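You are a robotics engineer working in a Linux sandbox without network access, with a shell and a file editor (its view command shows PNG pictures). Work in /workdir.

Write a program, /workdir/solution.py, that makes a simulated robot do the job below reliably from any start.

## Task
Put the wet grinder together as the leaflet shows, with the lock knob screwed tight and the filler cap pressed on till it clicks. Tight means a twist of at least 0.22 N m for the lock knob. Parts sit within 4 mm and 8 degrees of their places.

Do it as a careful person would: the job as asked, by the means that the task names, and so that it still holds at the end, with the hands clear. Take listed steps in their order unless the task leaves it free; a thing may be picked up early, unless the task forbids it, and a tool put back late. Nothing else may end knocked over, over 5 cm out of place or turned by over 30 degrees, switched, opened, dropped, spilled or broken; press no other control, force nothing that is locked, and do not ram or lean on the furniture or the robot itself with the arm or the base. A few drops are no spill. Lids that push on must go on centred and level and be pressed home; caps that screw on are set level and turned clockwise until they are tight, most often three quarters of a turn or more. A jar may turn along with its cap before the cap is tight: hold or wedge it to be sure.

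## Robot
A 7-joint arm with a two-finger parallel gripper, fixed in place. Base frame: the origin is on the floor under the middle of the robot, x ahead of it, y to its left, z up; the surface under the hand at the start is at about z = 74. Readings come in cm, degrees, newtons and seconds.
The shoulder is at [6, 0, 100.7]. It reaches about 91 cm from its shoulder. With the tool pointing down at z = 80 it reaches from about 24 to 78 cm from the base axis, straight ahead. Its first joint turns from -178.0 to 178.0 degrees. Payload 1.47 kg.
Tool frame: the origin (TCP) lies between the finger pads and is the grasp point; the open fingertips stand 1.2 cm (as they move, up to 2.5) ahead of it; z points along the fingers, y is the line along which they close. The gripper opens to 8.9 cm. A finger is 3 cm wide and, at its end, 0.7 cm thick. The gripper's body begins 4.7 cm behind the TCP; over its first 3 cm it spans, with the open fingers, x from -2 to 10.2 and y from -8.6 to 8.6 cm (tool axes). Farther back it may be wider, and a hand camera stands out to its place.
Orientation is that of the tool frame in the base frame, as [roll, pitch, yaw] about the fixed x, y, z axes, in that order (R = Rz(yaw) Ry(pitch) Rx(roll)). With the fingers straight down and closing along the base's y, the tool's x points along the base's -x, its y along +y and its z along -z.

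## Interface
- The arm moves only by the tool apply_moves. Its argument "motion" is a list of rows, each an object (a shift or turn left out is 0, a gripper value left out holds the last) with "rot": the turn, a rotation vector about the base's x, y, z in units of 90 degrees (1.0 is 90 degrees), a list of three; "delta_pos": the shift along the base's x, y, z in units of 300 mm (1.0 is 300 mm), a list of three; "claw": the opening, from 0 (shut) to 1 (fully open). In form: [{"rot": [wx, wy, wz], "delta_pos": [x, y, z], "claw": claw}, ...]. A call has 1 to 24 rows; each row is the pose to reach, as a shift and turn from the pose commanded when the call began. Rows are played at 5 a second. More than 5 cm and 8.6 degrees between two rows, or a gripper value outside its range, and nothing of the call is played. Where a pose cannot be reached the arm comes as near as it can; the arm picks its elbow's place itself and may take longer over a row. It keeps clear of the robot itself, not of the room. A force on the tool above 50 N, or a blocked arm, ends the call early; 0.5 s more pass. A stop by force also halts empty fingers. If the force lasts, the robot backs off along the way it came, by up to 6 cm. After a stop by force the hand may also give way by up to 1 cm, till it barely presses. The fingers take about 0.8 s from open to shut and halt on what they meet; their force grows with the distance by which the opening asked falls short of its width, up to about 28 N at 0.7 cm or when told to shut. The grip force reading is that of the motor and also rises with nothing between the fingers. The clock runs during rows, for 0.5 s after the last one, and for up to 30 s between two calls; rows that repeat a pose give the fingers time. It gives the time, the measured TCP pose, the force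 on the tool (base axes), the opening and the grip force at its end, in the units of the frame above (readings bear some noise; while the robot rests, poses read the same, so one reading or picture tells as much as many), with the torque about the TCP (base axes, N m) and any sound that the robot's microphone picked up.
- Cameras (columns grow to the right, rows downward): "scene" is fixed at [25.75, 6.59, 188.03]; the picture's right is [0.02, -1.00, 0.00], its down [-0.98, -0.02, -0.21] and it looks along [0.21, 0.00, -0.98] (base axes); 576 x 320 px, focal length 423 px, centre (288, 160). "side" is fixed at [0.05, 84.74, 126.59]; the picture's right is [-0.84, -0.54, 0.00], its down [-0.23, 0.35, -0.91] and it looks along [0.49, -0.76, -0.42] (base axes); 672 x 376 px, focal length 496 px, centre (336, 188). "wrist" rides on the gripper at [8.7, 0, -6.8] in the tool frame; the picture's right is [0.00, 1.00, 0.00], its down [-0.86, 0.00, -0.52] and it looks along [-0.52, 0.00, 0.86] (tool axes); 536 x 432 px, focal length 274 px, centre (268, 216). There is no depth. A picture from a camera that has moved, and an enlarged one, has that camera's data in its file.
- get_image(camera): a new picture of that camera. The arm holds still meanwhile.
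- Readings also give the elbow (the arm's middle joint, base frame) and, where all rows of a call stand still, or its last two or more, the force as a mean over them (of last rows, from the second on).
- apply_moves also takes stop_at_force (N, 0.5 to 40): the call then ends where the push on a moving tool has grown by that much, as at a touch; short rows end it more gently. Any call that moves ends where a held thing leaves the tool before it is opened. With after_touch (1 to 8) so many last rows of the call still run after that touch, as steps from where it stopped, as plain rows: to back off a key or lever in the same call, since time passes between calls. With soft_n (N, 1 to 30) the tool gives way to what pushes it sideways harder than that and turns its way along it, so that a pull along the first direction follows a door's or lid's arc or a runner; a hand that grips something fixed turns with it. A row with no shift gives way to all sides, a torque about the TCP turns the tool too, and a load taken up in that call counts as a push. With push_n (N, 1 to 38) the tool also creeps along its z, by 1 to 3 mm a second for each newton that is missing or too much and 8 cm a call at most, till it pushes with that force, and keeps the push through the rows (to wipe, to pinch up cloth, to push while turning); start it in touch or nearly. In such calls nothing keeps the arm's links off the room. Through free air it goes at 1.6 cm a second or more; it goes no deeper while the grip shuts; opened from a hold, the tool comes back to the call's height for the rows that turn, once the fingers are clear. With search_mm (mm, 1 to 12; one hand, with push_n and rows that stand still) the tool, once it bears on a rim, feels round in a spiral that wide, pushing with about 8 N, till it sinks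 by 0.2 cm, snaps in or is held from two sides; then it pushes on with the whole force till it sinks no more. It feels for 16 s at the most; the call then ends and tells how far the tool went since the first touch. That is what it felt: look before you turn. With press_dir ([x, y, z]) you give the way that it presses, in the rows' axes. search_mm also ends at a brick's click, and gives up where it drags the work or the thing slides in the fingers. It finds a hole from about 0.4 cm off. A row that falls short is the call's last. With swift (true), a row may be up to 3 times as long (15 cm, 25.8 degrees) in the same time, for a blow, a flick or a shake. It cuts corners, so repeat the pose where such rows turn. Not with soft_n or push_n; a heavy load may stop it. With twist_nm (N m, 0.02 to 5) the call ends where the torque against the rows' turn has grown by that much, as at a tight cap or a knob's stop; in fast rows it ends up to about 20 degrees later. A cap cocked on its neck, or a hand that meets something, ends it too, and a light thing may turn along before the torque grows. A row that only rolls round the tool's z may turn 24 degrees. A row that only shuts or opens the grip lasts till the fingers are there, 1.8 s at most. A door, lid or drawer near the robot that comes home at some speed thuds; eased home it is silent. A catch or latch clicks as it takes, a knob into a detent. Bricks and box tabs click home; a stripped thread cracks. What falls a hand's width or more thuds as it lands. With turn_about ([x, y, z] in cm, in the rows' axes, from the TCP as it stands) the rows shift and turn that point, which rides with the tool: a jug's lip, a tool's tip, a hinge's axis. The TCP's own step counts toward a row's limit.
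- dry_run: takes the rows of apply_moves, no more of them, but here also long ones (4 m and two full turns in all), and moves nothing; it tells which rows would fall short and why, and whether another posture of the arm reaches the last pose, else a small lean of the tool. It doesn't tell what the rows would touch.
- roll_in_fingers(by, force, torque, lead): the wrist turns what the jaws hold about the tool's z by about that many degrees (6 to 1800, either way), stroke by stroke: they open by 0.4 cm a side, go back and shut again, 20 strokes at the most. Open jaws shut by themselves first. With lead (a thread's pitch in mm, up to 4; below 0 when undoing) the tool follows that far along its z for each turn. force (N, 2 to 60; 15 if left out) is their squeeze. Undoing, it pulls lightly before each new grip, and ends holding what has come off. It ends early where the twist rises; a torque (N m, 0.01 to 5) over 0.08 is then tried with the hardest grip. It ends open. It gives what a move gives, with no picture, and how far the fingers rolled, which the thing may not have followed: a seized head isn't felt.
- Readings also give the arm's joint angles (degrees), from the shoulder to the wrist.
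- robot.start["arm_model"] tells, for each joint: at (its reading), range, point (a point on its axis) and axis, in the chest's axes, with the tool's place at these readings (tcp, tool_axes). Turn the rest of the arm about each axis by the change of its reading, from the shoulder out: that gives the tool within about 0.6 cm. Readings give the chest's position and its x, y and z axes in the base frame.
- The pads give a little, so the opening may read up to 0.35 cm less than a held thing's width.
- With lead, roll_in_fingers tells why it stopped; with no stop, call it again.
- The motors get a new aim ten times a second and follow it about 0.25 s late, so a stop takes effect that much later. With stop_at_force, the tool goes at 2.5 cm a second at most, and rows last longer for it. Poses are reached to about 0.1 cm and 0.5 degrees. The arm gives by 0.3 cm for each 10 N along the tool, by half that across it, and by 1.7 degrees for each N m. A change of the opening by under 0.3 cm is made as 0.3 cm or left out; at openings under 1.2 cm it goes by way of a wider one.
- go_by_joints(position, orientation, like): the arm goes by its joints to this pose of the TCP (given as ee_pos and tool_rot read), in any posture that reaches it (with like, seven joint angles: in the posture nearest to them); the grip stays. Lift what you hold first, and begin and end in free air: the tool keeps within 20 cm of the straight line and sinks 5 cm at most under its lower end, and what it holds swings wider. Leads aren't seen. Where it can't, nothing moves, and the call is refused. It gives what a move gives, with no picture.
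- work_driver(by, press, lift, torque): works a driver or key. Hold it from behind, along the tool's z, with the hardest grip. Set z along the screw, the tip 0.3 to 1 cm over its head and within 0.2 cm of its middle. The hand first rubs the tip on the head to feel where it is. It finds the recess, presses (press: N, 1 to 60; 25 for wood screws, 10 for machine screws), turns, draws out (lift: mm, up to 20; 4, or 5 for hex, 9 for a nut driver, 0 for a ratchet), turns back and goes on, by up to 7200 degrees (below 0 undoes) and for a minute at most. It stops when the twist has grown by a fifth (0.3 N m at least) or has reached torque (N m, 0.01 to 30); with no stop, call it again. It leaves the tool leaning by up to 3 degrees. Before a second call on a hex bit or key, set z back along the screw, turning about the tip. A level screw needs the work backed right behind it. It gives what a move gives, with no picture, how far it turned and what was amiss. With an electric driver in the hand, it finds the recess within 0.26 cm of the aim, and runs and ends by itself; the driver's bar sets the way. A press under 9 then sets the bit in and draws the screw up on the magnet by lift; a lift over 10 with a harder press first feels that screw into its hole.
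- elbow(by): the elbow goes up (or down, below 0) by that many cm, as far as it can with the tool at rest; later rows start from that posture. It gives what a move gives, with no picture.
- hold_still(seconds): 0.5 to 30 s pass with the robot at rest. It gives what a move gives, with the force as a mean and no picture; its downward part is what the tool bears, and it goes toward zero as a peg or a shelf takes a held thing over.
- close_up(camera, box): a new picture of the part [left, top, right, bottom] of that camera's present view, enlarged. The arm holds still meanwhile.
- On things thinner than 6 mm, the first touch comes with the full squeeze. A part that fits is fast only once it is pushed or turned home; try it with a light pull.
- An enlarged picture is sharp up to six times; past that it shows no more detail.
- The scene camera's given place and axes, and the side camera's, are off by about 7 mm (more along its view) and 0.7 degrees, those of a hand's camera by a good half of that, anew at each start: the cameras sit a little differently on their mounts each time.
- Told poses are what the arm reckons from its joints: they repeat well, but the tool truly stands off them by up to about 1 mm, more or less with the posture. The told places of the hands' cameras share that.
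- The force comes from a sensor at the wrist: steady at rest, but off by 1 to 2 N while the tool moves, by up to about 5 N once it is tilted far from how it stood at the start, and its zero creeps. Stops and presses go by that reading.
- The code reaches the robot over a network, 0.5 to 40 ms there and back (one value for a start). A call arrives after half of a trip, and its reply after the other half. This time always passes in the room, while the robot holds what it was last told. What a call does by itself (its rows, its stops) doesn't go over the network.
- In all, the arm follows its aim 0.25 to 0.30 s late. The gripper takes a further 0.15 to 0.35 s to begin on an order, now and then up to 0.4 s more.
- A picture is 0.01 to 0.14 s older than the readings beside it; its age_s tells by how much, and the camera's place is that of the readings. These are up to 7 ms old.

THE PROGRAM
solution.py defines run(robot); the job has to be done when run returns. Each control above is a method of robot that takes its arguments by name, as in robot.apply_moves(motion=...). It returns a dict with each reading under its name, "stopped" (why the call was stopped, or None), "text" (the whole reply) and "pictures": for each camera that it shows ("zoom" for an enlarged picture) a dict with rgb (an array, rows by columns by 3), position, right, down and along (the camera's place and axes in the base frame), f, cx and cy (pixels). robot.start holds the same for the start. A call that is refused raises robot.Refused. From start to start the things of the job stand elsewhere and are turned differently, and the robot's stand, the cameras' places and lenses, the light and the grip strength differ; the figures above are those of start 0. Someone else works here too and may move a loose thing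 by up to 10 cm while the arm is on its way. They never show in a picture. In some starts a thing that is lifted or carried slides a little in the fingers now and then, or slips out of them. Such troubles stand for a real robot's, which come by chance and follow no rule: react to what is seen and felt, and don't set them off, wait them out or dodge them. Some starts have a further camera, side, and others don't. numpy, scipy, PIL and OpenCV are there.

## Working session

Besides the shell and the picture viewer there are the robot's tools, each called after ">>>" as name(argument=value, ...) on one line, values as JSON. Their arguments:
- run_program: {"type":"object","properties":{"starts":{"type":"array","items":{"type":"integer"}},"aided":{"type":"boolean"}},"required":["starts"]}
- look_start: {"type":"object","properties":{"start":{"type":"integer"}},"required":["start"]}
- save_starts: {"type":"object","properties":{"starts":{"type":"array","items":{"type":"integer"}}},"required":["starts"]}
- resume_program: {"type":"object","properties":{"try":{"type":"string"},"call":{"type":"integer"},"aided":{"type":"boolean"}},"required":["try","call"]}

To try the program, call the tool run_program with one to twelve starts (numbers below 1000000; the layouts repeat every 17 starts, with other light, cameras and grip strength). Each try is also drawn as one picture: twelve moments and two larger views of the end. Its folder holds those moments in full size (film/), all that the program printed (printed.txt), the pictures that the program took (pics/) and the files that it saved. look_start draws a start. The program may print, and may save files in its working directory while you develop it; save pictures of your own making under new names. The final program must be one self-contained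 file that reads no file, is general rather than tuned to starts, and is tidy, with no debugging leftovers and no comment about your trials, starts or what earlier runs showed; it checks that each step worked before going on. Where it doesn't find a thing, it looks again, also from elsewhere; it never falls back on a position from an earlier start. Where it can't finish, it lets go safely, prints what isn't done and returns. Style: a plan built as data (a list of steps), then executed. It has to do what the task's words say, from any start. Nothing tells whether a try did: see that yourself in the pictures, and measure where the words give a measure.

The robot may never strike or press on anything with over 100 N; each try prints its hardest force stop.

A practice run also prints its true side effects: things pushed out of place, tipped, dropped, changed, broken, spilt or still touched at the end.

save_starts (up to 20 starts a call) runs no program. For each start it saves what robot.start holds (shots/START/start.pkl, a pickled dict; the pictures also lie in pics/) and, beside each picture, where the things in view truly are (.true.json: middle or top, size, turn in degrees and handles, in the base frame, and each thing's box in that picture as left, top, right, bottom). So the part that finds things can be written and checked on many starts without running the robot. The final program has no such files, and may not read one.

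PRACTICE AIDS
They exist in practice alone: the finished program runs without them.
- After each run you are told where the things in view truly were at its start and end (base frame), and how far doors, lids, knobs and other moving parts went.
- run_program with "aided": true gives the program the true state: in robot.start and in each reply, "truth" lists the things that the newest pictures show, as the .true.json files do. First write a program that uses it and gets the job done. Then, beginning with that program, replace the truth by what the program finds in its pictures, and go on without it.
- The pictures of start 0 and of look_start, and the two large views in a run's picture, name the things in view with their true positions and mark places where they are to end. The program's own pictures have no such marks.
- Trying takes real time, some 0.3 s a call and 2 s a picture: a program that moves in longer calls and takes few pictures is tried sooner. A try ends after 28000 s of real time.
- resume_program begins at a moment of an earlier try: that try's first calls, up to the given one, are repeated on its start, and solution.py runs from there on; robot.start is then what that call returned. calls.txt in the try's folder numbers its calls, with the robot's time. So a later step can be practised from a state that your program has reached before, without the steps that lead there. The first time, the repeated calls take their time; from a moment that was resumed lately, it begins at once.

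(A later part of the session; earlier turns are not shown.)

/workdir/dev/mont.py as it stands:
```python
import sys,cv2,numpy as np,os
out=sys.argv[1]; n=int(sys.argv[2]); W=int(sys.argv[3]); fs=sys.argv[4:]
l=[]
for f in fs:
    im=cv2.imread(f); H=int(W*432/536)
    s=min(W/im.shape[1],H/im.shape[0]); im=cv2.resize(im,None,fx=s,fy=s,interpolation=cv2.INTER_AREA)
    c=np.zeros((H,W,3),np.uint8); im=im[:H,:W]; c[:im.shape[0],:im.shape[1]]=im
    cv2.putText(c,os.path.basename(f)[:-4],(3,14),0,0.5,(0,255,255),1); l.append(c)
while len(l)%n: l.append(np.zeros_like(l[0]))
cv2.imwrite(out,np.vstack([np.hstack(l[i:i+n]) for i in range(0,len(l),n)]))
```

View /workdir/dev/m1.png

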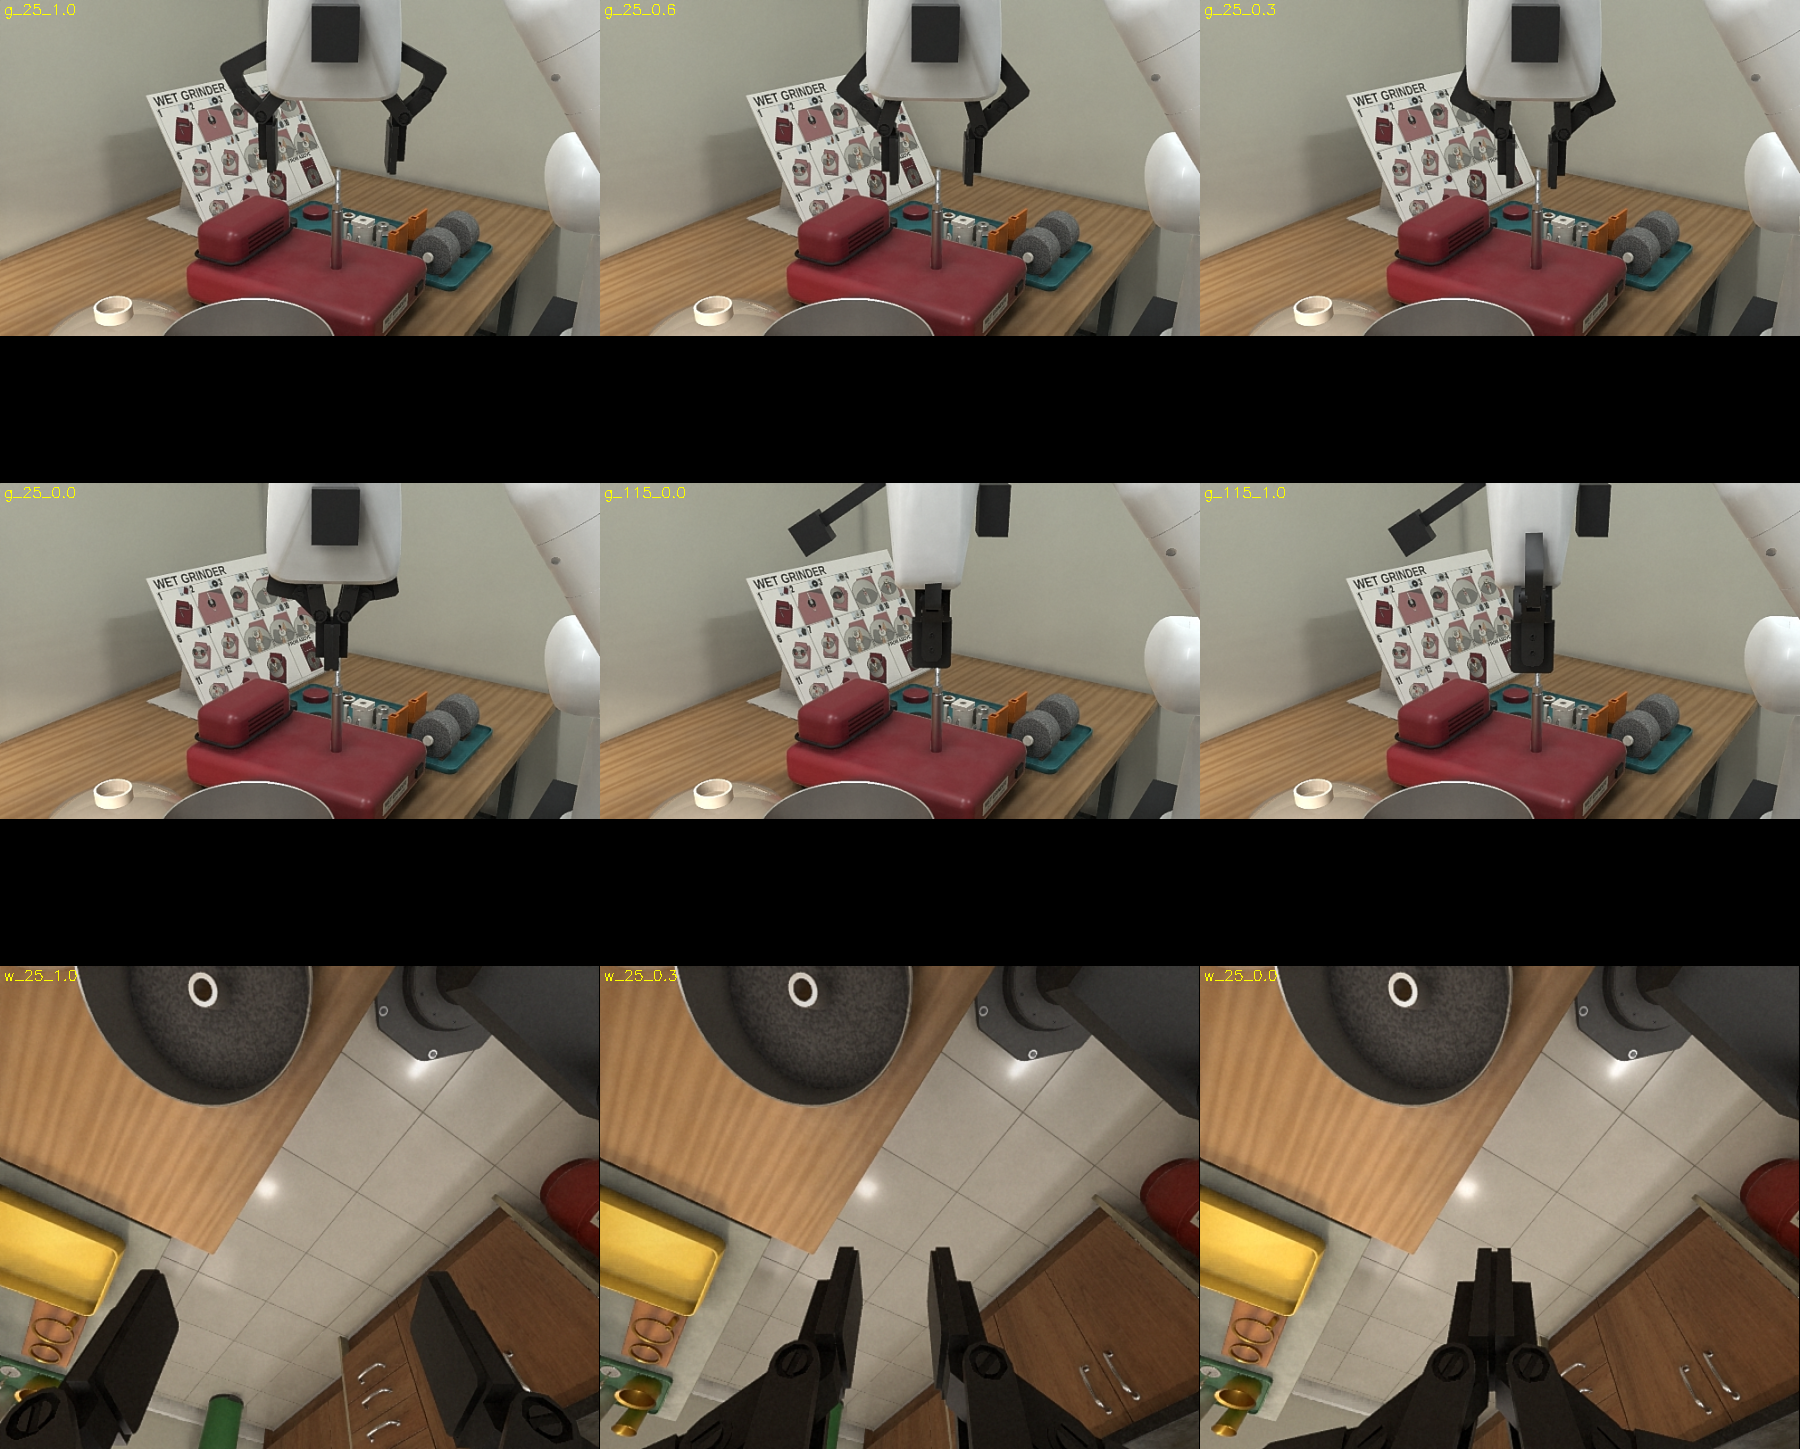

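```bash
cd /workdir; cat > dev/lay.py <<'E'
import json,numpy as np,pickle
np.set_printoptions(precision=1,suppress=True,linewidth=200)
rel={}
for s in range(17):
    T={}
    for c in ('scene','wrist','side'):
        try: t=json.load(open(f'shots/{s}/pics/000_{c}.true.json'))['things']
        except: continue
        for x in t: T[(x['name'],tuple(x['centre']))]=x
    g=[x for x in T.values() if x['name']=='wet grinder'][0]
    h=[x for x in T.values() if x['name'] in('lock knob','filler cap','drive ring')][0]
    F=np.radians(h['yaw']+90); Rm=np.array([[np.cos(F),np.sin(F)],[-np.sin(F),np.cos(F)]])
    out=[]
    for k in sorted(T):
        x=T[k]; d=np.array(x['centre'][:2])-[6,0]
        out.append(f"{x['name'].split()[-1][:5]} {np.hypot(*d):.0f}/{np.degrees(np.arctan2(d[1],d[0])-F):.0f}")
    print(s,'F',round(np.degrees(F)),'g',round(g['yaw']+90-np.degrees(F)),' '.join(out))
    cap=[x for x in T.values() if x['name']=='filler cap']
    if cap:
        for k in sorted(T):
            x=T[k]; rel.setdefault(x['name'],[]).append(np.r_[Rm@(np.array(x['centre'][:2])-cap[0]['centre'][:2]),(x['yaw']-h['yaw']+180)%360-180,x['size']])
    print('    ',pickle.load(open(f'shots/{s}/start.pkl','rb'))['joint angles'])
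for k,v in rel.items():
    v=np.array(v); print(k,len(v),v.min(0),v.max(0))
E
python3 dev/lay.py
```

```text
0 F -1 g 4 wiper 41/-25 wiper 39/-14 ring 55/-9 lid 68/34 cap 64/-17 drum 51/49 knob 63/-8 washe 58/-20 plate 50/-23 holde 47/-13 stone 36/-31 stone 32/-17 sprin 56/-15 tray 48/-17 grind 45/15
     [-29.5, 0.6, -2.4, 99.2, 0.0, 80.3, 148.0]
1 F 2 g 3 wiper 33/-12 wiper 35/-25 ring 49/-7 lid 70/38 cap 58/-16 drum 51/54 knob 57/-7 washe 52/-20 plate 44/-23 holde 41/-11 stone 26/-14 stone 29/-32 sprin 50/-14 tray 42/-16 grind 43/23
     [-38.1, -31.5, 8.4, 118.2, 4.4, 93.1, 149.3]
2 F -45 g -2 wiper 53/-37 wiper 48/-29 ring 63/-21 lid 71/21 cap 74/-26 drum 46/30 knob 71/-19 washe 68/-30 plate 61/-33 holde 56/-26 stone 48/-43 stone 42/-33 sprin 66/-26 tray 58/-29 grind 46/-3
     [-84.4, -8.8, -0.5, 104.5, -0.1, 84.3, 95.1]
3 F 45 g -1 wiper 42/0 wiper 43/-11 ring 59/1 lid 81/36 cap 67/-8 drum 61/48 knob 67/0 washe 60/-10 plate 52/-11 holde 50/-1 stone 35/1 stone 36/-14 sprin 59/-5 tray 50/-5 grind 53/23
     [87.7, -37.1, -66.7, 112.9, -33.9, 84.8, -150.3]
4 F 46 g -4 wiper 50/-20 wiper 53/-28 ring 66/-14 lid 78/22 cap 76/-20 drum 55/33 knob 73/-13 washe 70/-24 plate 62/-26 holde 58/-18 stone 43/-23 stone 48/-33 sprin 67/-20 tray 59/-22 grind 52/4
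     [38.1, -9.6, -2.1, 108.4, -0.3, 81.2, -143.9]
5 F 45 g 0 wiper 48/-26 wiper 51/-34 ring 63/-19 lid 72/25 cap 73/-24 drum 48/34 knob 70/-17 washe 68/-28 plate 60/-31 holde 55/-23 stone 41/-30 stone 46/-40 sprin 65/-24 grind 46/4
     [49.3, 3.8, 0.4, 89.0, 0.0, 87.3, -130.2]
6 F 45 g 5 wiper 47/-27 wiper 51/-35 ring 63/-19 lid 74/24 cap 73/-25 drum 50/36 knob 70/-18 washe 67/-29 plate 60/-32 holde 55/-24 stone 41/-31 stone 47/-41 sprin 65/-25 tray 57/-28 grind 46/2
     [71.0, -27.0, -40.7, 126.7, -17.8, 75.2, -141.6]
7 F -1 g 4 wiper 45/-23 wiper 42/-13 ring 59/-9 lid 76/34 cap 68/-16 drum 57/47 knob 66/-8 washe 62/-19 plate 53/-21 holde 50/-12 stone 39/-28 stone 35/-15 sprin 60/-15 tray 51/-16 grind 48/15
     [-83.3, -50.5, 52.6, 125.5, 37.9, 90.7, 136.9]
8 F 42 g 7 wiper 45/-10 wiper 47/-20 ring 61/-7 lid 77/34 cap 70/-14 drum 54/45 knob 69/-6 washe 64/-17 plate 55/-19 holde 53/-9 stone 38/-11 stone 40/-24 sprin 62/-12 grind 49/15
     [-34.7, -28.5, 15.3, 118.3, 7.2, 89.3, 158.7]
9 F -1 g 2 wiper 46/-28 wiper 43/-19 ring 59/-13 lid 71/28 cap 69/-19 drum 50/41 knob 67/-12 washe 63/-23 plate 55/-26 holde 51/-17 stone 41/-34 stone 36/-22 sprin 60/-19 grind 48/9
     [54.5, -14.2, -19.7, 118.9, -4.9, 74.4, -143.4]
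10 F -45 g 0 wiper 46/-35 wiper 42/-26 ring 57/-18 lid 68/26 cap 67/-24 drum 46/38 knob 64/-16 washe 62/-28 plate 54/-32 holde 49/-23 stone 41/-42 stone 35/-31 grind 45/3
     [-97.1, -57.5, 42.3, 115.7, 37.1, 109.4, 123.1]
11 F -46 g 2 wiper 48/-27 wiper 44/-18 ring 61/-12 lid 76/30 cap 70/-19 drum 52/41 knob 68/-11 washe 64/-22 plate 56/-25 holde 52/-16 stone 42/-33 stone 38/-21 sprin 62/-18 tray 54/-20 grind 52/11
     [-55.6, 2.3, -0.8, 93.2, 0.1, 84.6, 123.5]
12 F 2 g 2 wiper 38/-18 wiper 41/-28 ring 55/-12 lid 71/33 cap 64/-19 drum 52/47 knob 62/-11 washe 58/-23 plate 50/-26 holde 46/-16 stone 32/-21 stone 36/-35 sprin 56/-18 tray 47/-20 grind 46/11
     [-34.9, 1.0, -2.4, 102.7, 0.1, 76.3, 142.6]
13 F -2 g 5 wiper 53/-29 wiper 49/-21 ring 65/-15 lid 74/24 cap 75/-21 drum 53/35 knob 73/-14 washe 69/-24 plate 61/-27 holde 57/-19 stone 47/-34 stone 43/-24 sprin 67/-20 grind 54/4
     [72.8, -32.9, -37.5, 123.7, -19.5, 83.8, -138.0]
14 F 46 g 1 wiper 42/-9 wiper 44/-20 ring 59/-6 lid 80/33 cap 68/-14 drum 57/44 knob 66/-6 washe 61/-17 plate 53/-19 holde 50/-9 stone 35/-11 stone 38/-25 sprin 60/-12 grind 51/17
     [81.9, -12.7, 0.5, 120.0, 0.1, 72.6, -97.7]
15 F 1 g -3 wiper 39/-23 wiper 43/-33 ring 55/-15 lid 69/29 cap 65/-22 drum 48/44 knob 63/-14 washe 59/-26 plate 51/-30 holde 47/-20 stone 33/-27 stone 38/-40 sprin 57/-22 tray 49/-25 grind 45/10
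     [-94.6, -61.6, 46.1, 118.0, 41.8, 108.5, 127.6]
16 F 45 g -3 wiper 47/-25 wiper 51/-34 ring 62/-18 lid 74/24 cap 73/-24 drum 47/31 knob 70/-17 washe 67/-27 plate 59/-31 holde 54/-22 stone 40/-29 stone 46/-39 sprin 64/-23 tray 56/-26 grind 51/0
     [57.8, -18.7, -21.5, 116.8, -6.7, 80.9, -141.3]
batter wiper 34 [-24.3   1.1 -90.    1.5   6.4   6.6] [-24.1   9.5 -90.    1.5   6.4   6.6]
drive ring 17 [-7.3 10.   0.   5.4  5.1  1.2] [-7.1 10.1  0.   5.4  5.1  1.2]
drum lid 17 [ -4.9  55.3 -11.   21.5  21.5   7.8] [ 2.  61.1 22.  21.5 21.5  7.8]
filler cap 17 [0.  0.  0.  5.6 5.6 1.4] [0.  0.  0.  5.6 5.6 1.4]
grinder drum 17 [-29.6  53.5  -4.   20.4  20.4  10.8] [-24.8  60.5  10.   20.4  20.4  10.8]
lock knob 17 [0.2 9.5 0.  3.8 3.8 2.3] [0.4 9.6 0.  3.8 3.8 2.3]
nylon washer 17 [-7.3 -1.6  0.   2.8  2.6  0.5] [-7.1 -1.4  0.   2.8  2.6  0.5]
pressure plate 17 [-15.8  -0.8   0.    5.8   5.5   1.7] [-15.6  -0.6   0.    5.8   5.5   1.7]
roller holder 17 [-16.3   8.4   0.    7.    8.4   5.9] [-16.1   8.6   0.    7.    8.4   5.9]
roller stone 34 [-31.3   0.1   0.    5.8   7.6   7.6] [-31.1   9.8   0.    5.8   7.6   7.6]
steel spring 16 [-7.8  3.7  0.   1.8  1.8  1.8] [-7.6  3.8  0.   1.8  1.8  1.8]
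teal tray 11 [-16.3   4.4   0.   20.   42.    5.4] [-16.1   4.6   0.   20.   42.    5.4]
wet grinder 17 [-21.2  29.3  -4.   22.4  33.1  23.3] [-15.1  33.    7.   22.4  33.1  23.3]
```

```bash
cd /workdir; cat > dev/lib1.py <<'E'
import numpy as np, cv2, pickle
from scipy.spatial.transform import Rotation as Rot
np.set_printoptions(precision=3,suppress=True,linewidth=200)
def rot_of(r): return Rot.from_euler('xyz', r, degrees=True)
def Rz(a): return Rot.from_euler('z',a,degrees=True)
def down(yaw, pitch=0.0):
    return Rz(yaw)*Rot.from_euler('y', -pitch, degrees=True)*Rot.from_euler('xyz',[180,0,180],degrees=True)
def wrap(a): return (a+180)%360-180
def heading(R):
    y=R.apply([0,1,0]); return np.degrees(np.arctan2(y[1],y[0]))-90
def az(p): return np.degrees(np.arctan2(p[1],p[0]-6))
CAM=np.array([8.6,0,-6.8])
class Arm:
    def __init__(s, robot):
        s.r=robot; s.last=robot.start; s.claw=1.0; s.sync()
    def sync(s):
        s.p=np.array(s.last['ee_pos'],float); s.R=rot_of(s.last['tool_rot'])
    def home(s,p,R):
        j7=wrap(180+az(p)-heading(R))
        s.last=s.r.go_by_joints(position=list(map(float,p)),orientation=R.as_euler('xyz',degrees=True).tolist(),like=[float(az(p)),0,0,100,0,85,float(j7)])
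        s.sync(); return s.last
    def path(s,p,R,step):
        h0=heading(s.R); h1=heading(R)
        j0=s.last['joint angles'][6]; j1=wrap(180+az(p)-h1)
        want=j0-j1+wrap(az(p)-az(s.p)); dh=wrap(h1-h0); dh+=360*np.round((want-dh)/360)
        t0=Rz(-h0)*s.R; t1=Rz(-h1)*R; w=(t1*t0.inv()).as_rotvec()
        n=max(1,int(np.ceil(max(np.linalg.norm(p-s.p)/step,(abs(dh)+np.degrees(np.linalg.norm(w)))/8.3))))
        return [(s.p+(p-s.p)*i/n,Rz(h0+dh*i/n)*Rot.from_rotvec(w*i/n)*t0) for i in range(1,n+1)]
    def go(s,p=None,R=None,claw=None,step=4.0,hold=1,**kw):
        p=s.p if p is None else np.array(p,float); R=s.R if R is None else R
        if claw is not None: s.claw=claw
        poses=s.path(p,R,step); poses+=[poses[-1]]*hold
        while poses:
            ch,poses=poses[:20],poses[20:]
            rows=[dict(delta_pos=((q-s.p)/30).tolist(),rot=((Q*s.R.inv()).as_rotvec()/(np.pi/2)).tolist(),claw=s.claw) for q,Q in ch]
            s.last=s.r.apply_moves(motion=rows,**kw)
            if s.last['stopped']:
                s.sync(); print('stopped',s.last['stopped']); return s.last
            s.p,s.R=ch[-1]
        return s.last
    def err(s):
        return np.array(s.last['ee_pos'])-s.p, np.degrees((rot_of(s.last['tool_rot'])*s.R.inv()).as_rotvec())
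    def pic(s,name,cam='wrist',box=None):
        r=s.r.get_image(camera=cam) if box is None else s.r.close_up(camera=cam,box=[float(b) for b in box])
        p=dict(r['pictures']['zoom' if box is not None else cam])
        p['ee_pos']=r.get('ee_pos'); p['tool_rot']=r.get('tool_rot'); p['joints']=r.get('joint angles'); p['width']=r.get('width')
        cv2.imwrite(name+'.png',p['rgb'][:,:,::-1])
        pickle.dump(p,open(name+'.pkl','wb'))
        return p
def proj(p,X):
    d=np.array(X,float)-p['position']; z=d@p['along']
    return np.array([p['cx']+p['f']*(d@p['right'])/z,p['cy']+p['f']*(d@p['down'])/z]),z
def zoom(a,p,name,X,r,cam='wrist'):
    H,W=p['rgb'].shape[:2]
    (u,v),z=proj(p,X); h=p['f']*r/z; w=h*W/H
    if z<0 or not(0<u<W and 0<v<H): return None
    u=np.clip(u,w,W-w); v=np.clip(v,h,H-h)
    return a.pic(name,cam,[max(0,u-w),max(0,v-h),min(W,u+w),min(H,v+h)])
E
cat dev/lib1.py > solution.py; cat >> solution.py <<'E'
def run(robot):
    a=Arm(robot)
    r=a.home([47,-20,110],down(180)); print(r['text'])
    parts=dict(ring=([60.3,-9.5,75.6],3.5),washer=([60.2,-21,75.7],2.0),holder=([51.3,-10.9,78],5),stone=([36.3,-9.6,79],5.5),stone2=([36.2,-18.9,79],5.5),wiper=([43.3,-10,79],4.5),plate=([51.7,-20.1,75.2],3.5),spring=([59.8,-15.8,75.6],2),knob=([67.8,-10.1,76],3),cap=([67.4,-19.6,75.5],3.5))
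    views=[([50,-15,96],180,0),([38,-15,96],180,0),([55,-5,96],270,0),([55,-13,99],90,0),([62,-15,93],20,0),([48,-15,96],20,0),([42,-4,100],270,10),([58,-8,104],270,0),([40,-18,92],90,0)]
    for i,(pos,h,t) in enumerate(views):
        a.go([a.p[0],a.p[1],105]); a.go([pos[0],pos[1],105],down(h,t))
        r=a.go(pos,hold=0); e0=a.err(); r=a.go(pos,hold=2); e1=a.err(); r=a.go(pos,hold=4)
        print(i,*e0,*e1,*a.err(),r['joint angles'])
        p=a.pic(f'w{i}')
        for n,(X,rr) in parts.items(): zoom(a,p,f'{n}_{i}',X,rr)
    a.go([a.p[0],a.p[1],110])
    S=[45.3,10.3]
    for i,(h,d,z) in enumerate([(180,0,100),(90,0,100),(270,0,100),(180,-8.6,101),(135,5,93),(240,5,93)]):
        pos=np.array([S[0]-d*np.cos(np.radians(h)),S[1]-d*np.sin(np.radians(h)),z])
        a.go([a.p[0],a.p[1],105]); a.go([pos[0],pos[1],105],down(h)); r=a.go(pos,hold=4); print(i,*a.err(),r['joint angles'])
        p=a.pic(f'ws{i}')
        zoom(a,p,f'tip_{i}',S+[96.5],1.6); zoom(a,p,f'sq_{i}',S+[91],2.5); zoom(a,p,f'foot_{i}',S+[82],3)
    a.go([a.p[0],a.p[1],110])
    for nm,S,zz,rr in [('tube',[39.8,37.6],82.5,3),('neck',[63.5,37.2],81,4)]:
      for i,(h,d,z) in enumerate([(180,2,98),(110,0,98),(270,0,98),(180,-8,101)]):
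        pos=np.array([S[0]+d*np.cos(np.radians(h+180)),S[1]+d*np.sin(np.radians(h+180)),z])
        a.go([a.p[0],a.p[1],108]); a.go([pos[0],pos[1],108],down(h)); r=a.go(pos,hold=4); print(i,*a.err(),r['joint angles'])
        p=a.pic(f'w{nm}{i}'); zoom(a,p,f'{nm}_{i}',S+[zz],rr)
    a.go([a.p[0],a.p[1],112])
    s=robot.start['pictures']['side']; P=np.array([28,42,122.])
    ray=P+[0,0,5]-s['position']; h=np.degrees(np.arctan2(ray[1],ray[0]))
    for k,(hh,claw) in enumerate([(h+180,1),(h+180,.6),(h+180,.3),(h+180,0),(h+270,0),(h+270,1)]):
        r=a.go(P-[0,0,8],down(hh),claw=claw,hold=8); print(*a.err(),r['joint angles'],r['width'])
        zoom(a,s,f'grip_{k}',P-[0,0,2],9,'side')
E
```

```text
(no output)
```

>>> run_program(starts=[0])

```text
start 0: the program ran to its end; ended at 200 s after 230 calls; force stops 0; side effects: none; picture: runs/008_start0/film.png
truly, at the start (base frame, cm): wet grinder middle [49.3, 10.5, 85.6], turned -87.0 degrees; drive ring middle [60.3, -9.5, 75.0], turned -91.0 degrees; grinder drum middle [39.8, 37.6, 79.4], turned -88.0 degrees; nylon washer middle [60.2, -21.0, 75.4], turned -91.0 degrees; roller holder middle [51.3, -10.9, 77.3], turned -91.0 degrees; roller stone middle [36.3, -9.6, 78.2], turned -91.0 degrees; batter wiper middle [43.3, -10.0, 77.7], turned 179.0 degrees; roller stone middle [36.2, -18.9, 78.2], turned -91.0 degrees; batter wiper middle [43.2, -18.0, 77.7], turned 179.0 degrees; pressure plate middle [51.7, -20.1, 75.2], turned -91.0 degrees; steel spring middle [59.8, -15.8, 75.3], turned -91.0 degrees; drum lid middle [63.5, 37.2, 77.9], turned -94.0 degrees; lock knob middle [67.8, -10.1, 75.5], turned -91.0 degrees; filler cap middle [67.4, -19.6, 75.1], turned -91.0 degrees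; teal tray middle [51.3, -14.9, 76.7], turned -91.0 degrees
truly, at the end (base frame, cm): wet grinder middle [49.3, 10.5, 85.6], turned -87.0 degrees; drive ring middle [60.3, -9.5, 75.0], turned -91.0 degrees; grinder drum middle [39.8, 37.6, 79.4], turned -88.0 degrees; nylon washer middle [60.2, -21.0, 75.4], turned -91.0 degrees; roller holder middle [51.3, -10.9, 77.3], turned -91.0 degrees; roller stone middle [36.3, -9.6, 78.2], turned -91.0 degrees; batter wiper middle [43.3, -10.0, 77.7], turned 179.0 degrees; roller stone middle [36.2, -18.9, 78.2], turned -91.0 degrees; batter wiper middle [43.2, -18.0, 77.7], turned 179.0 degrees; pressure plate middle [51.7, -20.1, 75.2], turned -91.0 degrees; steel spring middle [59.8, -15.8, 75.3], turned -91.0 degrees; drum lid middle [63.5, 37.2, 77.9], turned -94.0 degrees; lock knob middle [67.8, -10.1, 75.5], turned -91.0 degrees; filler cap middle [67.4, -19.6, 75.1], turned -91.0 degrees
119  0.1  ] [0.08 0.   0.  ] [ 0.35  -0.085  0.101] [ 0.07  0.   -0.02] [ 0.35  -0.085  0.101] [-5.5, 23.3, -11.5, 92.9, 5.3, 64.3, 141.4]
5 [0.02 0.01 0.06] [ 0.163 -0.154  0.1  ] [-0.01 -0.05  0.04] [ 0.163 -0.154  0.1  ] [-0.01 -0.04  0.04] [ 0.163 -0.154  0.1  ] [-5.4, -4.1, -14.0, 122.6, -0.9, 61.3, 140.9]
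6 [0.04 0.02 0.  ] [-0.3   -0.001  0.2  ] [0.03 0.04 0.  ] [-0.2   -0.001  0.3  ] [0.04 0.04 0.  ] [-0.2   -0.001  0.3  ] [22.9, -23.8, -19.9, 133.5, -19.2, 70.9, -79.1]
7 [-0.03  0.02  0.05] [-0.   0.1  0.1] [-0.03  0.02  0.03] [-0.1  0.1  0.1] [-0.03  0.02  0.03] [-0.1  0.1  0.1] [18.1, 10.6, -29.9, 93.4, 5.3, 77.6, -102.6]
8 [0.03 0.03 0.05] [ 0.3 -0.1  0.1] [0.01 0.02 0.03] [ 0.2 -0.2  0.1] [0.01 0.02 0.03] [ 0.2 -0.2  0.1] [3.9, -15.1, -30.7, 138.6, -9.1, 54.8, 69.2]
0 [ 0.02 -0.03  0.02] [0.1 0.2 0.1] [29.2, -13.5, -13.4, 125.2, -3.2, 68.1, 17.2]
1 [0.02 0.01 0.04] [ 0.2 -0.2  0.1] [19.9, -13.5, -4.9, 125.6, -1.0, 67.6, 105.5]
2 [0.04 0.03 0.01] [-0.2  0.  -0.1] [41.9, -14.6, -24.7, 125.2, -6.7, 68.2, -69.5]
3 [ 0.01 -0.   -0.01] [-0.1  0.3  0. ] [26.4, -30.2, -6.5, 137.6, -3.4, 72.7, 21.8]
4 [ 0.014 -0.024  0.04 ] [0.283 0.142 0.1  ] [15.7, -4.4, -6.8, 128.1, -0.3, 56.3, 54.0]
5 [-0.01  0.01 -0.01] [-0.26  0.15 -0.1 ] [24.1, -2.5, -4.7, 126.1, -0.5, 56.7, -40.1]
0 [0.03 0.01 0.  ] [-0.001  0.3    0.4  ] [42.1, 9.2, 4.5, 103.6, -0.6, 67.5, 46.4]
1 [ 0.04 -0.02  0.04] [0.316 0.009 0.3  ] [44.4, 6.2, 3.7, 107.3, -0.2, 66.3, 117.8]
2 [0.02 0.   0.  ] [-0.3  0.1  0.1] [36.1, 6.7, 12.6, 106.8, -1.8, 67.0, -40.7]
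3 [ 0.04 -0.06  0.03] [-0.  -0.   0.2] [38.1, -4.2, 16.8, 114.4, 1.4, 69.7, 54.2]
0 [-7.46 -0.01 -0.03] [ 0.  -0.   0.2] [34.1, 35.4, 2.3, 65.6, -1.3, 79.1, 36.1]
1 [-7.49  0.05 -0.02] [0.06  0.128 0.1  ] [41.7, 31.4, -7.4, 72.1, 4.1, 76.8, 104.4]
2 [-7.49 -0.01 -0.04] [-0.1  0.  -0. ] [25.0, 32.0, 17.1, 72.3, -9.3, 77.0, -48.3]
3 [-7.44  0.02 -0.02] [-0.101  0.3    0.3  ] [35.7, 17.1, 6.9, 88.2, -1.9, 75.1, 42.5]
[-7.42  0.02 -0.04] [ 0.139 -0.029  0.317] [50.8, -5.2, 18.7, 94.0, 1.7, 90.8, 126.0] 8.89
[-7.42  0.02 -0.04] [ 0.139 -0.029  0.317] [50.8, -5.2, 18.7, 94.0, 1.7, 90.8, 126.0] 5.29
[-7.42  0.02 -0.04] [ 0.139 -0.029  0.317] [50.8, -5.2, 18.7, 94.0, 1.7, 90.8, 126.0] 2.66
[-7.42  0.02 -0.04] [ 0.139 -0.029  0.317] [50.8, -5.2, 18.7, 94.0, 1.7, 90.8, 126.0] 0.0
[-7.44  0.03 -0.03] [0.029 0.138 0.117] [52.8, -5.0, 16.9, 93.8, 1.6, 91.0, 36.3] 0.0
[-7.43  0.03 -0.03] [0.029 0.138 0.117] [52.8, -5.0, 16.9, 93.8, 1.6, 91.0, 36.3] 8.89
```

```bash
cd /workdir/runs/008_start0; python3 ../../dev/mont.py ../../dev/m1.png 6 300 tip_?.png sq_?.png foot_[0145].png tube_[03].png;  python3 ../../dev/mont.py ../../dev/m2.png 3 600 grip_[045].png;  python3 ../../dev/mont.py ../../dev/m3.png 5 360 stone*_[1268].png holder_[037].png wiper_[0168].png; head -22 printed.txt | cut -c1-200 | head -20
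```

```text
time_s: 4.1
ee_pos: [46.96, -20.0, 109.98]
tool_rot: [-180.0, -0.2, -0.1]
force: [0.0, 0.1, -0.1]
moment: [-0.02, -0.01, 0.0]
width: 8.89
grasp_force: 0.0
joint angles: [-22.8, -4.3, -3.1, 99.9, -0.2, 84.1, -25.8]
elbow: [8.71, -1.4, 130.31]
chest position: [0.0, -0.02, 100.7]
chest axes: [[1.0, 0.0, 0.0], [0.0, 1.0, 0.0], [0.0, 0.0, 1.0]]
0 [ 0.09 -0.05 -0.03] [-0.   0.4  0.1] [ 0.08 -0.04  0.01] [-0.   0.3  0.1] [ 0.08 -0.04  0.01] [-0.   0.3  0.1] [-18.9, -0.1, 0.1, 118.2, -0.1, 62.2, -18.8]
1 [ 0.04 -0.03  0.03] [-0.   0.3  0.1] [ 0.02 -0.03  0.05] [-0.   0.3  0.1] [ 0.02 -0.03  0.04] [-0.   0.3  0.1] [-23.6, -21.9, -1.4, 139.6, -0.7, 62.5, -24.6]
2 [ 0.04 -0.01  0.12] [-0.4 -0.  -0. ] [-0.01 -0.01  0.02] [-0.4 -0.  -0. ] [-0.01 -0.01  0.02] [-0.4 -0.  -0. ] [-7.0, 4.8, 1.4, 112.4, -0.6, 62.8, -95.4]
3 [0.03 0.   0.  ] [0.3   0.201 0.201] [ 0.04 -0.01  0.05] [0.3   0.101 0.2  ] [ 0.04 -0.01  0.04] [0.3   0.101 0.2  ] [-7.0, 6.6, -8.4, 105.2, 1.3, 68.5, 74.1]
4 [ 0.06 -0.01  0.11] [ 0.256 -0.119  0.1  ] [0.08 0.   0.  ] [ 0.35  -0.085  0.101] [ 0.07  0.   -0.02] [ 0.35  -0.085  0.101] [-5.5, 23.3, -11.5, 92.9, 5.3, 64.3, 141.4]
5 [0.02 0.01 0.06] [ 0.163 -0.154  0.1  ] [-0.01 -0.05  0.04] [ 0.163 -0.154  0.1  ] [-0.01 -0.04  0.04] [ 0.163 -0.154  0.1  ] [-5.4, -4.1, -14.0, 122.6, -0.9, 61.3, 140.9]
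6 [0.04 0.02 0.  ] [-0.3   -0.001  0.2  ] [0.03 0.04 0.  ] [-0.2   -0.001  0.3  ] [0.04 0.04 0.  ] [-0.2   -0.001  0.3  ] [22.9, -23.8, -19.9, 133.5, -19.2, 70.9, -79.1]
7 [-0.03  0.02  0.05] [-0.   0.1  0.1] [-0.03  0.02  0.03] [-0.1  0.1  0.1] [-0.03  0.02  0.03] [-0.1  0.1  0.1] [18.1, 10.6, -29.9, 93.4, 5.3, 77.6, -102.6]
8 [0.03 0.03 0.05] [ 0.3 -0.1  0.1] [0.01 0.02 0.03] [ 0.2 -0.2  0.1] [0.01 0.02 0.03] [ 0.2 -0.2  0.1] [3.9, -15.1, -30.7, 138.6, -9.1, 54.8, 69.2]
```

View /workdir/dev/m1.png

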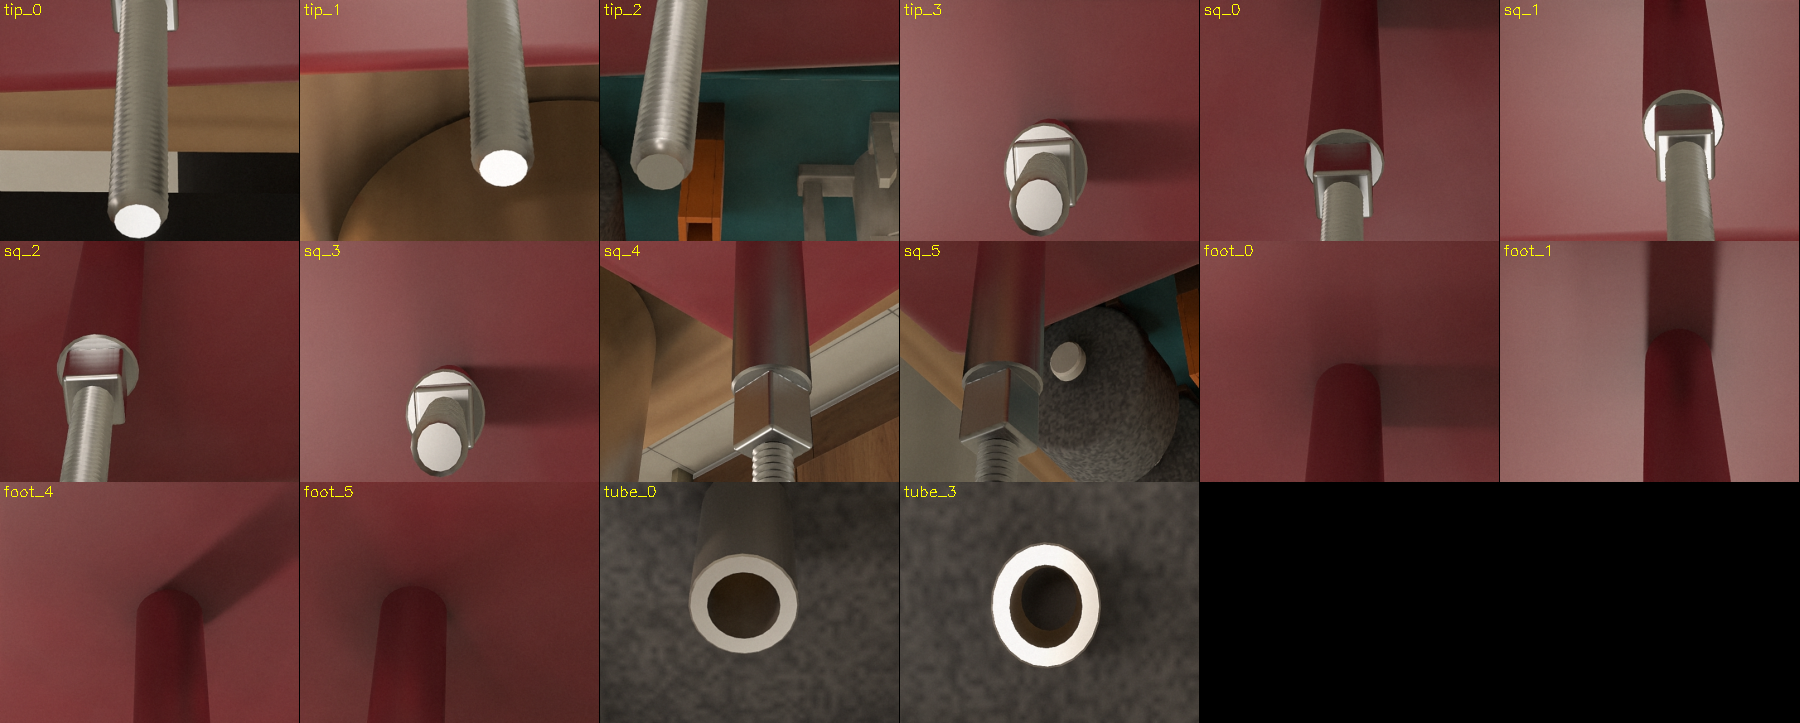

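View /workdir/dev/m3.png

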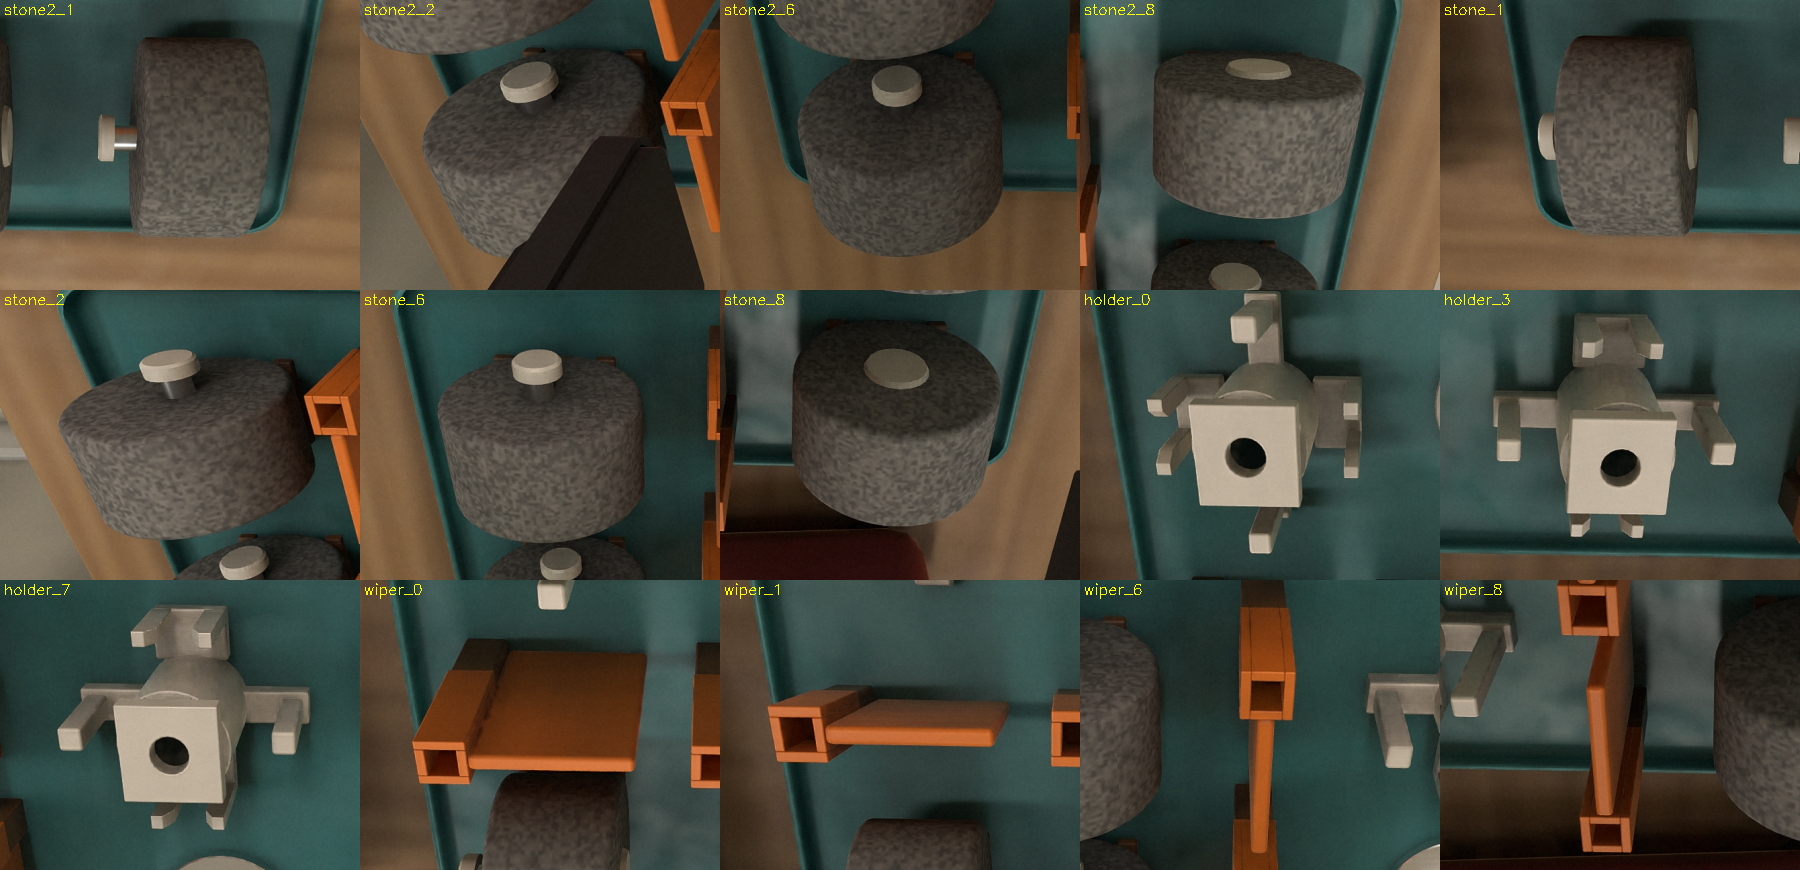

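```bash
cd /workdir; cat > dev/geo.py <<'E'
import numpy as np, cv2, pickle, glob, os
from scipy.spatial.transform import Rotation as Rot
from scipy.optimize import least_squares
np.set_printoptions(precision=3,suppress=True,linewidth=200)
def load(f):
    p=pickle.load(open(f,'rb')); p['name']=os.path.basename(f)[:-4]
    p['A']=np.array([p['right'],p['down'],p['along']]).T; u,s,vt=np.linalg.svd(p['A']); p['A']=u@vt
    p['img']=cv2.GaussianBlur(p['rgb'].astype(np.float32),(0,0),1.0); return p
def cam(p,he): return p['position']+p['A']@he[:3], p['A']@Rot.from_rotvec(np.radians(he[3:6])).as_matrix()
def proj(p,he,X):
    C,A=cam(p,he); q=(X-C)@A
    return np.stack([p['cx']-.5+p['f']*q[...,0]/q[...,2],p['cy']-.5+p['f']*q[...,1]/q[...,2]],-1)
def ray(p,he,uv):
    C,A=cam(p,he); d=A@np.array([(uv[0]+.5-p['cx'])/p['f'],(uv[1]+.5-p['cy'])/p['f'],1]); return C,d/np.linalg.norm(d)
def circ(r,z,n=40,c=(0,0),a0=0,a1=360):
    a=np.radians(a0+(a1-a0)*(np.arange(n)+.5)/n)
    return np.c_[c[0]+r*np.cos(a),c[1]+r*np.sin(a),z+0*a,-np.sin(a),np.cos(a),0*a]
def line(a,b,n=6,m=.12):
    a=np.array(a,float);b=np.array(b,float);t=np.linspace(m,1-m,n)[:,None]
    return np.c_[a+(b-a)*t,np.tile((b-a)/np.linalg.norm(b-a),(n,1))]
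def rect(hx,hy,z,c=(0,0),n=6,m=.15):
    P=[(c[0]+sx*hx,c[1]+sy*hy,z) for sx,sy in[(1,1),(-1,1),(-1,-1),(1,-1)]]
    return np.vstack([line(P[i],P[(i+1)%4],n,m) for i in range(4)])
def sil(a,b,r,C,n=6):
    a=np.array(a,float);b=np.array(b,float);ax=(b-a)/np.linalg.norm(b-a);d=C-a;d=d-(d@ax)*ax;D=np.linalg.norm(d);d/=D
    k=min(r/D,1); return np.vstack([line(a+o,b+o,n,.03) for o in [r*(k*d+s*np.sqrt(1-k*k)*np.cross(ax,d)) for s in(1,-1)]])
def place(M,x,y,z,yaw):
    R=Rot.from_euler('z',yaw,degrees=True).as_matrix(); return np.c_[M[:,:3]@R.T+[x,y,z],M[:,3:]@R.T]
def local(C,x,y,z,yaw): return Rot.from_euler('z',-yaw,degrees=True).apply(C-[x,y,z])
def edges(p,he,M,rng):
    uv=proj(p,he,M[:,:3]); t=proj(p,he,M[:,:3]+.01*M[:,3:])-uv; t/=np.linalg.norm(t,axis=1)[:,None]+1e-12
    n=np.c_[-t[:,1],t[:,0]]; s=np.arange(-rng-2,rng+2.01,.5)
    pr=0
    for k in(-3,-1.5,0,1.5,3):
        q=(uv[:,None]+s[None,:,None]*n[:,None]+k*t[:,None]).astype(np.float32)
        pr=pr+cv2.remap(p['img'],q[...,0],q[...,1],cv2.INTER_LINEAR,borderMode=cv2.BORDER_REPLICATE)/5
    g=np.linalg.norm(pr[:,2:]-pr[:,:-2],axis=2); s=s[1:-1]
    pk=(g[:,1:-1]>=g[:,2:])&(g[:,1:-1]>g[:,:-2]); sc=np.where(pk,g[:,1:-1]*np.exp(-.5*(s[1:-1]/(.7*rng))**2),0)
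    i=sc.argmax(1)+1; r=np.arange(len(i)); a,b,c=g[r,i-1],g[r,i],g[r,i+1]
    off=s[i]+.25*(a-c)/np.minimum(a-2*b+c,-1e-6); H,W=p['img'].shape[:2]
    ok=(sc.max(1)>2.5)&(uv[:,0]>4)&(uv[:,0]<W-5)&(uv[:,1]>4)&(uv[:,1]<H-5)
    return uv+off[:,None]*n,n,ok
def fit(P,free,obs,rngs,verbose=True,prior=None):
    """P dict; obs: list of (picture, fn(P,C)->M)"""
    def he(P): return np.array([P['h%d'%i] for i in range(6)])
    for rng in rngs:
        E=[edges(p,he(P),f(P,cam(p,he(P))[0]),rng) for p,f in obs]
        def res(x,split=False):
            Q=dict(P); Q.update(zip(free,x)); h=he(Q)
            r=[(((proj(p,h,f(Q,cam(p,h)[0])[:,:3])-e)*n).sum(1))*ok for (p,f),(e,n,ok) in zip(obs,E)]
            return r if split else np.concatenate(r+([[(Q[k]-v)*w for k,(v,w) in prior.items()]] if prior else []))
        s=least_squares(res,[P[k] for k in free],loss='cauchy',f_scale=max(1,rng/4),max_nfev=12,diff_step=None)
        P.update(zip(free,s.x))
    if verbose: print('med res',[(p['name'],round(float(np.median(abs(r))),1)) for (p,f),r in zip(obs,res(s.x,True))])
    return P
def draw(P,obs,out,n=5,W=360):
    h=np.array([P['h%d'%i] for i in range(6)]); l=[]
    for p,f in obs:
        im=p['rgb'][:,:,::-1].copy(); s=W/im.shape[1]; im=cv2.resize(im,None,fx=s,fy=s,interpolation=cv2.INTER_AREA)
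        for u,v in (proj(p,h,f(P,cam(p,h)[0])[:,:3])+.5)*s-.5:
            if abs(u)<5e3 and abs(v)<5e3: cv2.circle(im,(int(u*16),int(v*16)),14,(0,255,0),-1,cv2.LINE_AA,4)
        cv2.putText(im,p['name'],(3,14),0,0.5,(0,255,255),1); l.append(im)
    while len(l)%n: l.append(np.zeros_like(l[0]))
    cv2.imwrite(out,np.vstack([np.hstack(l[i:i+n]) for i in range(0,len(l),n)]))
def tri(ps,he,uvs):
    A=0;b=0
    for p,uv in zip(ps,uvs):
        C,d=ray(p,he,uv); M=np.eye(3)-np.outer(d,d); A=A+M;b=b+M@C
    return np.linalg.solve(A,b)
E
cat > dev/cal0.py <<'E'
from geo import *
D='../runs/008_start0/'
P={'h%d'%i:0. for i in range(6)}
P.update(hx=51.3,hy=-10.9,hz=80.3,ha=-1,hs=1.4,hr=.55,wx=60.2,wy=-21,wz=75.7,wo=1.35,wi=.85)
hold=lambda P,C: place(np.vstack([rect(P['hs'],P['hs'],0),circ(P['hr'],0,20)]),P['hx'],P['hy'],P['hz'],P['ha'])
wash=lambda P,C: place(np.vstack([circ(P['wo'],0),circ(P['wi'],0)]),P['wx'],P['wy'],P['wz'],0)
obs=[(load(f),hold) for f in sorted(glob.glob(D+'holder_?.pkl'))]
obs2=[(load(f),wash) for f in sorted(glob.glob(D+'washer_?.pkl'))]
H=['h%d'%i for i in range(6)]
pr={k:(0,3) for k in H}
fit(P,H+['hx','hy'],obs,[40,30,20,12],prior=pr)
fit(P,H+['hx','hy','hz','ha','hs','hr'],obs,[12,8,5],prior=pr)
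fit(P,['wx','wy'],obs2,[30,20,12])
fit(P,list(P),obs+obs2,[12,8,5,5])
print({k:round(float(v),3) for k,v in P.items()})
draw(P,obs+obs2,'m1.png',6,300); pickle.dump(P,open('P0.pkl','wb'))
E
cd dev; time python3 cal0.py
```

```text
med res [('holder_0', 7.3), ('holder_2', 5.2), ('holder_3', 7.3), ('holder_4', 5.0), ('holder_5', 6.5), ('holder_6', 3.6), ('holder_7', 7.0), ('holder_8', 1.9)]
med res [('holder_0', 0.3), ('holder_2', 0.2), ('holder_3', 0.2), ('holder_4', 0.4), ('holder_5', 1.0), ('holder_6', 0.3), ('holder_7', 0.4), ('holder_8', 0.4)]
med res [('washer_0', 3.9), ('washer_2', 5.4), ('washer_3', 4.1), ('washer_4', 3.9), ('washer_5', 6.6), ('washer_6', 6.2), ('washer_7', 3.6), ('washer_8', 5.6)]
med res [('holder_0', 0.1), ('holder_2', 0.1), ('holder_3', 0.3), ('holder_4', 0.4), ('holder_5', 1.1), ('holder_6', 0.4), ('holder_7', 0.2), ('holder_8', 0.5), ('washer_0', 0.5), ('washer_2', 1.5), ('washer_3', 0.4), ('washer_4', 0.5), ('washer_5', 2.6), ('washer_6', 1.1), ('washer_7', 0.5), ('washer_8', 0.7)]
{'h0': 0.23, 'h1': 0.039, 'h2': -0.002, 'h3': 0.463, 'h4': -0.193, 'h5': -0.339, 'hx': 51.432, 'hy': -10.912, 'hz': 80.374, 'ha': -0.707, 'hs': 1.636, 'hr': 0.642, 'wx': 60.309, 'wy': -21.019, 'wz': 75.792, 'wo': 1.373, 'wi': 0.889}
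real	0m3.102s
user	0m4.155s
sys	0m0.173s
```

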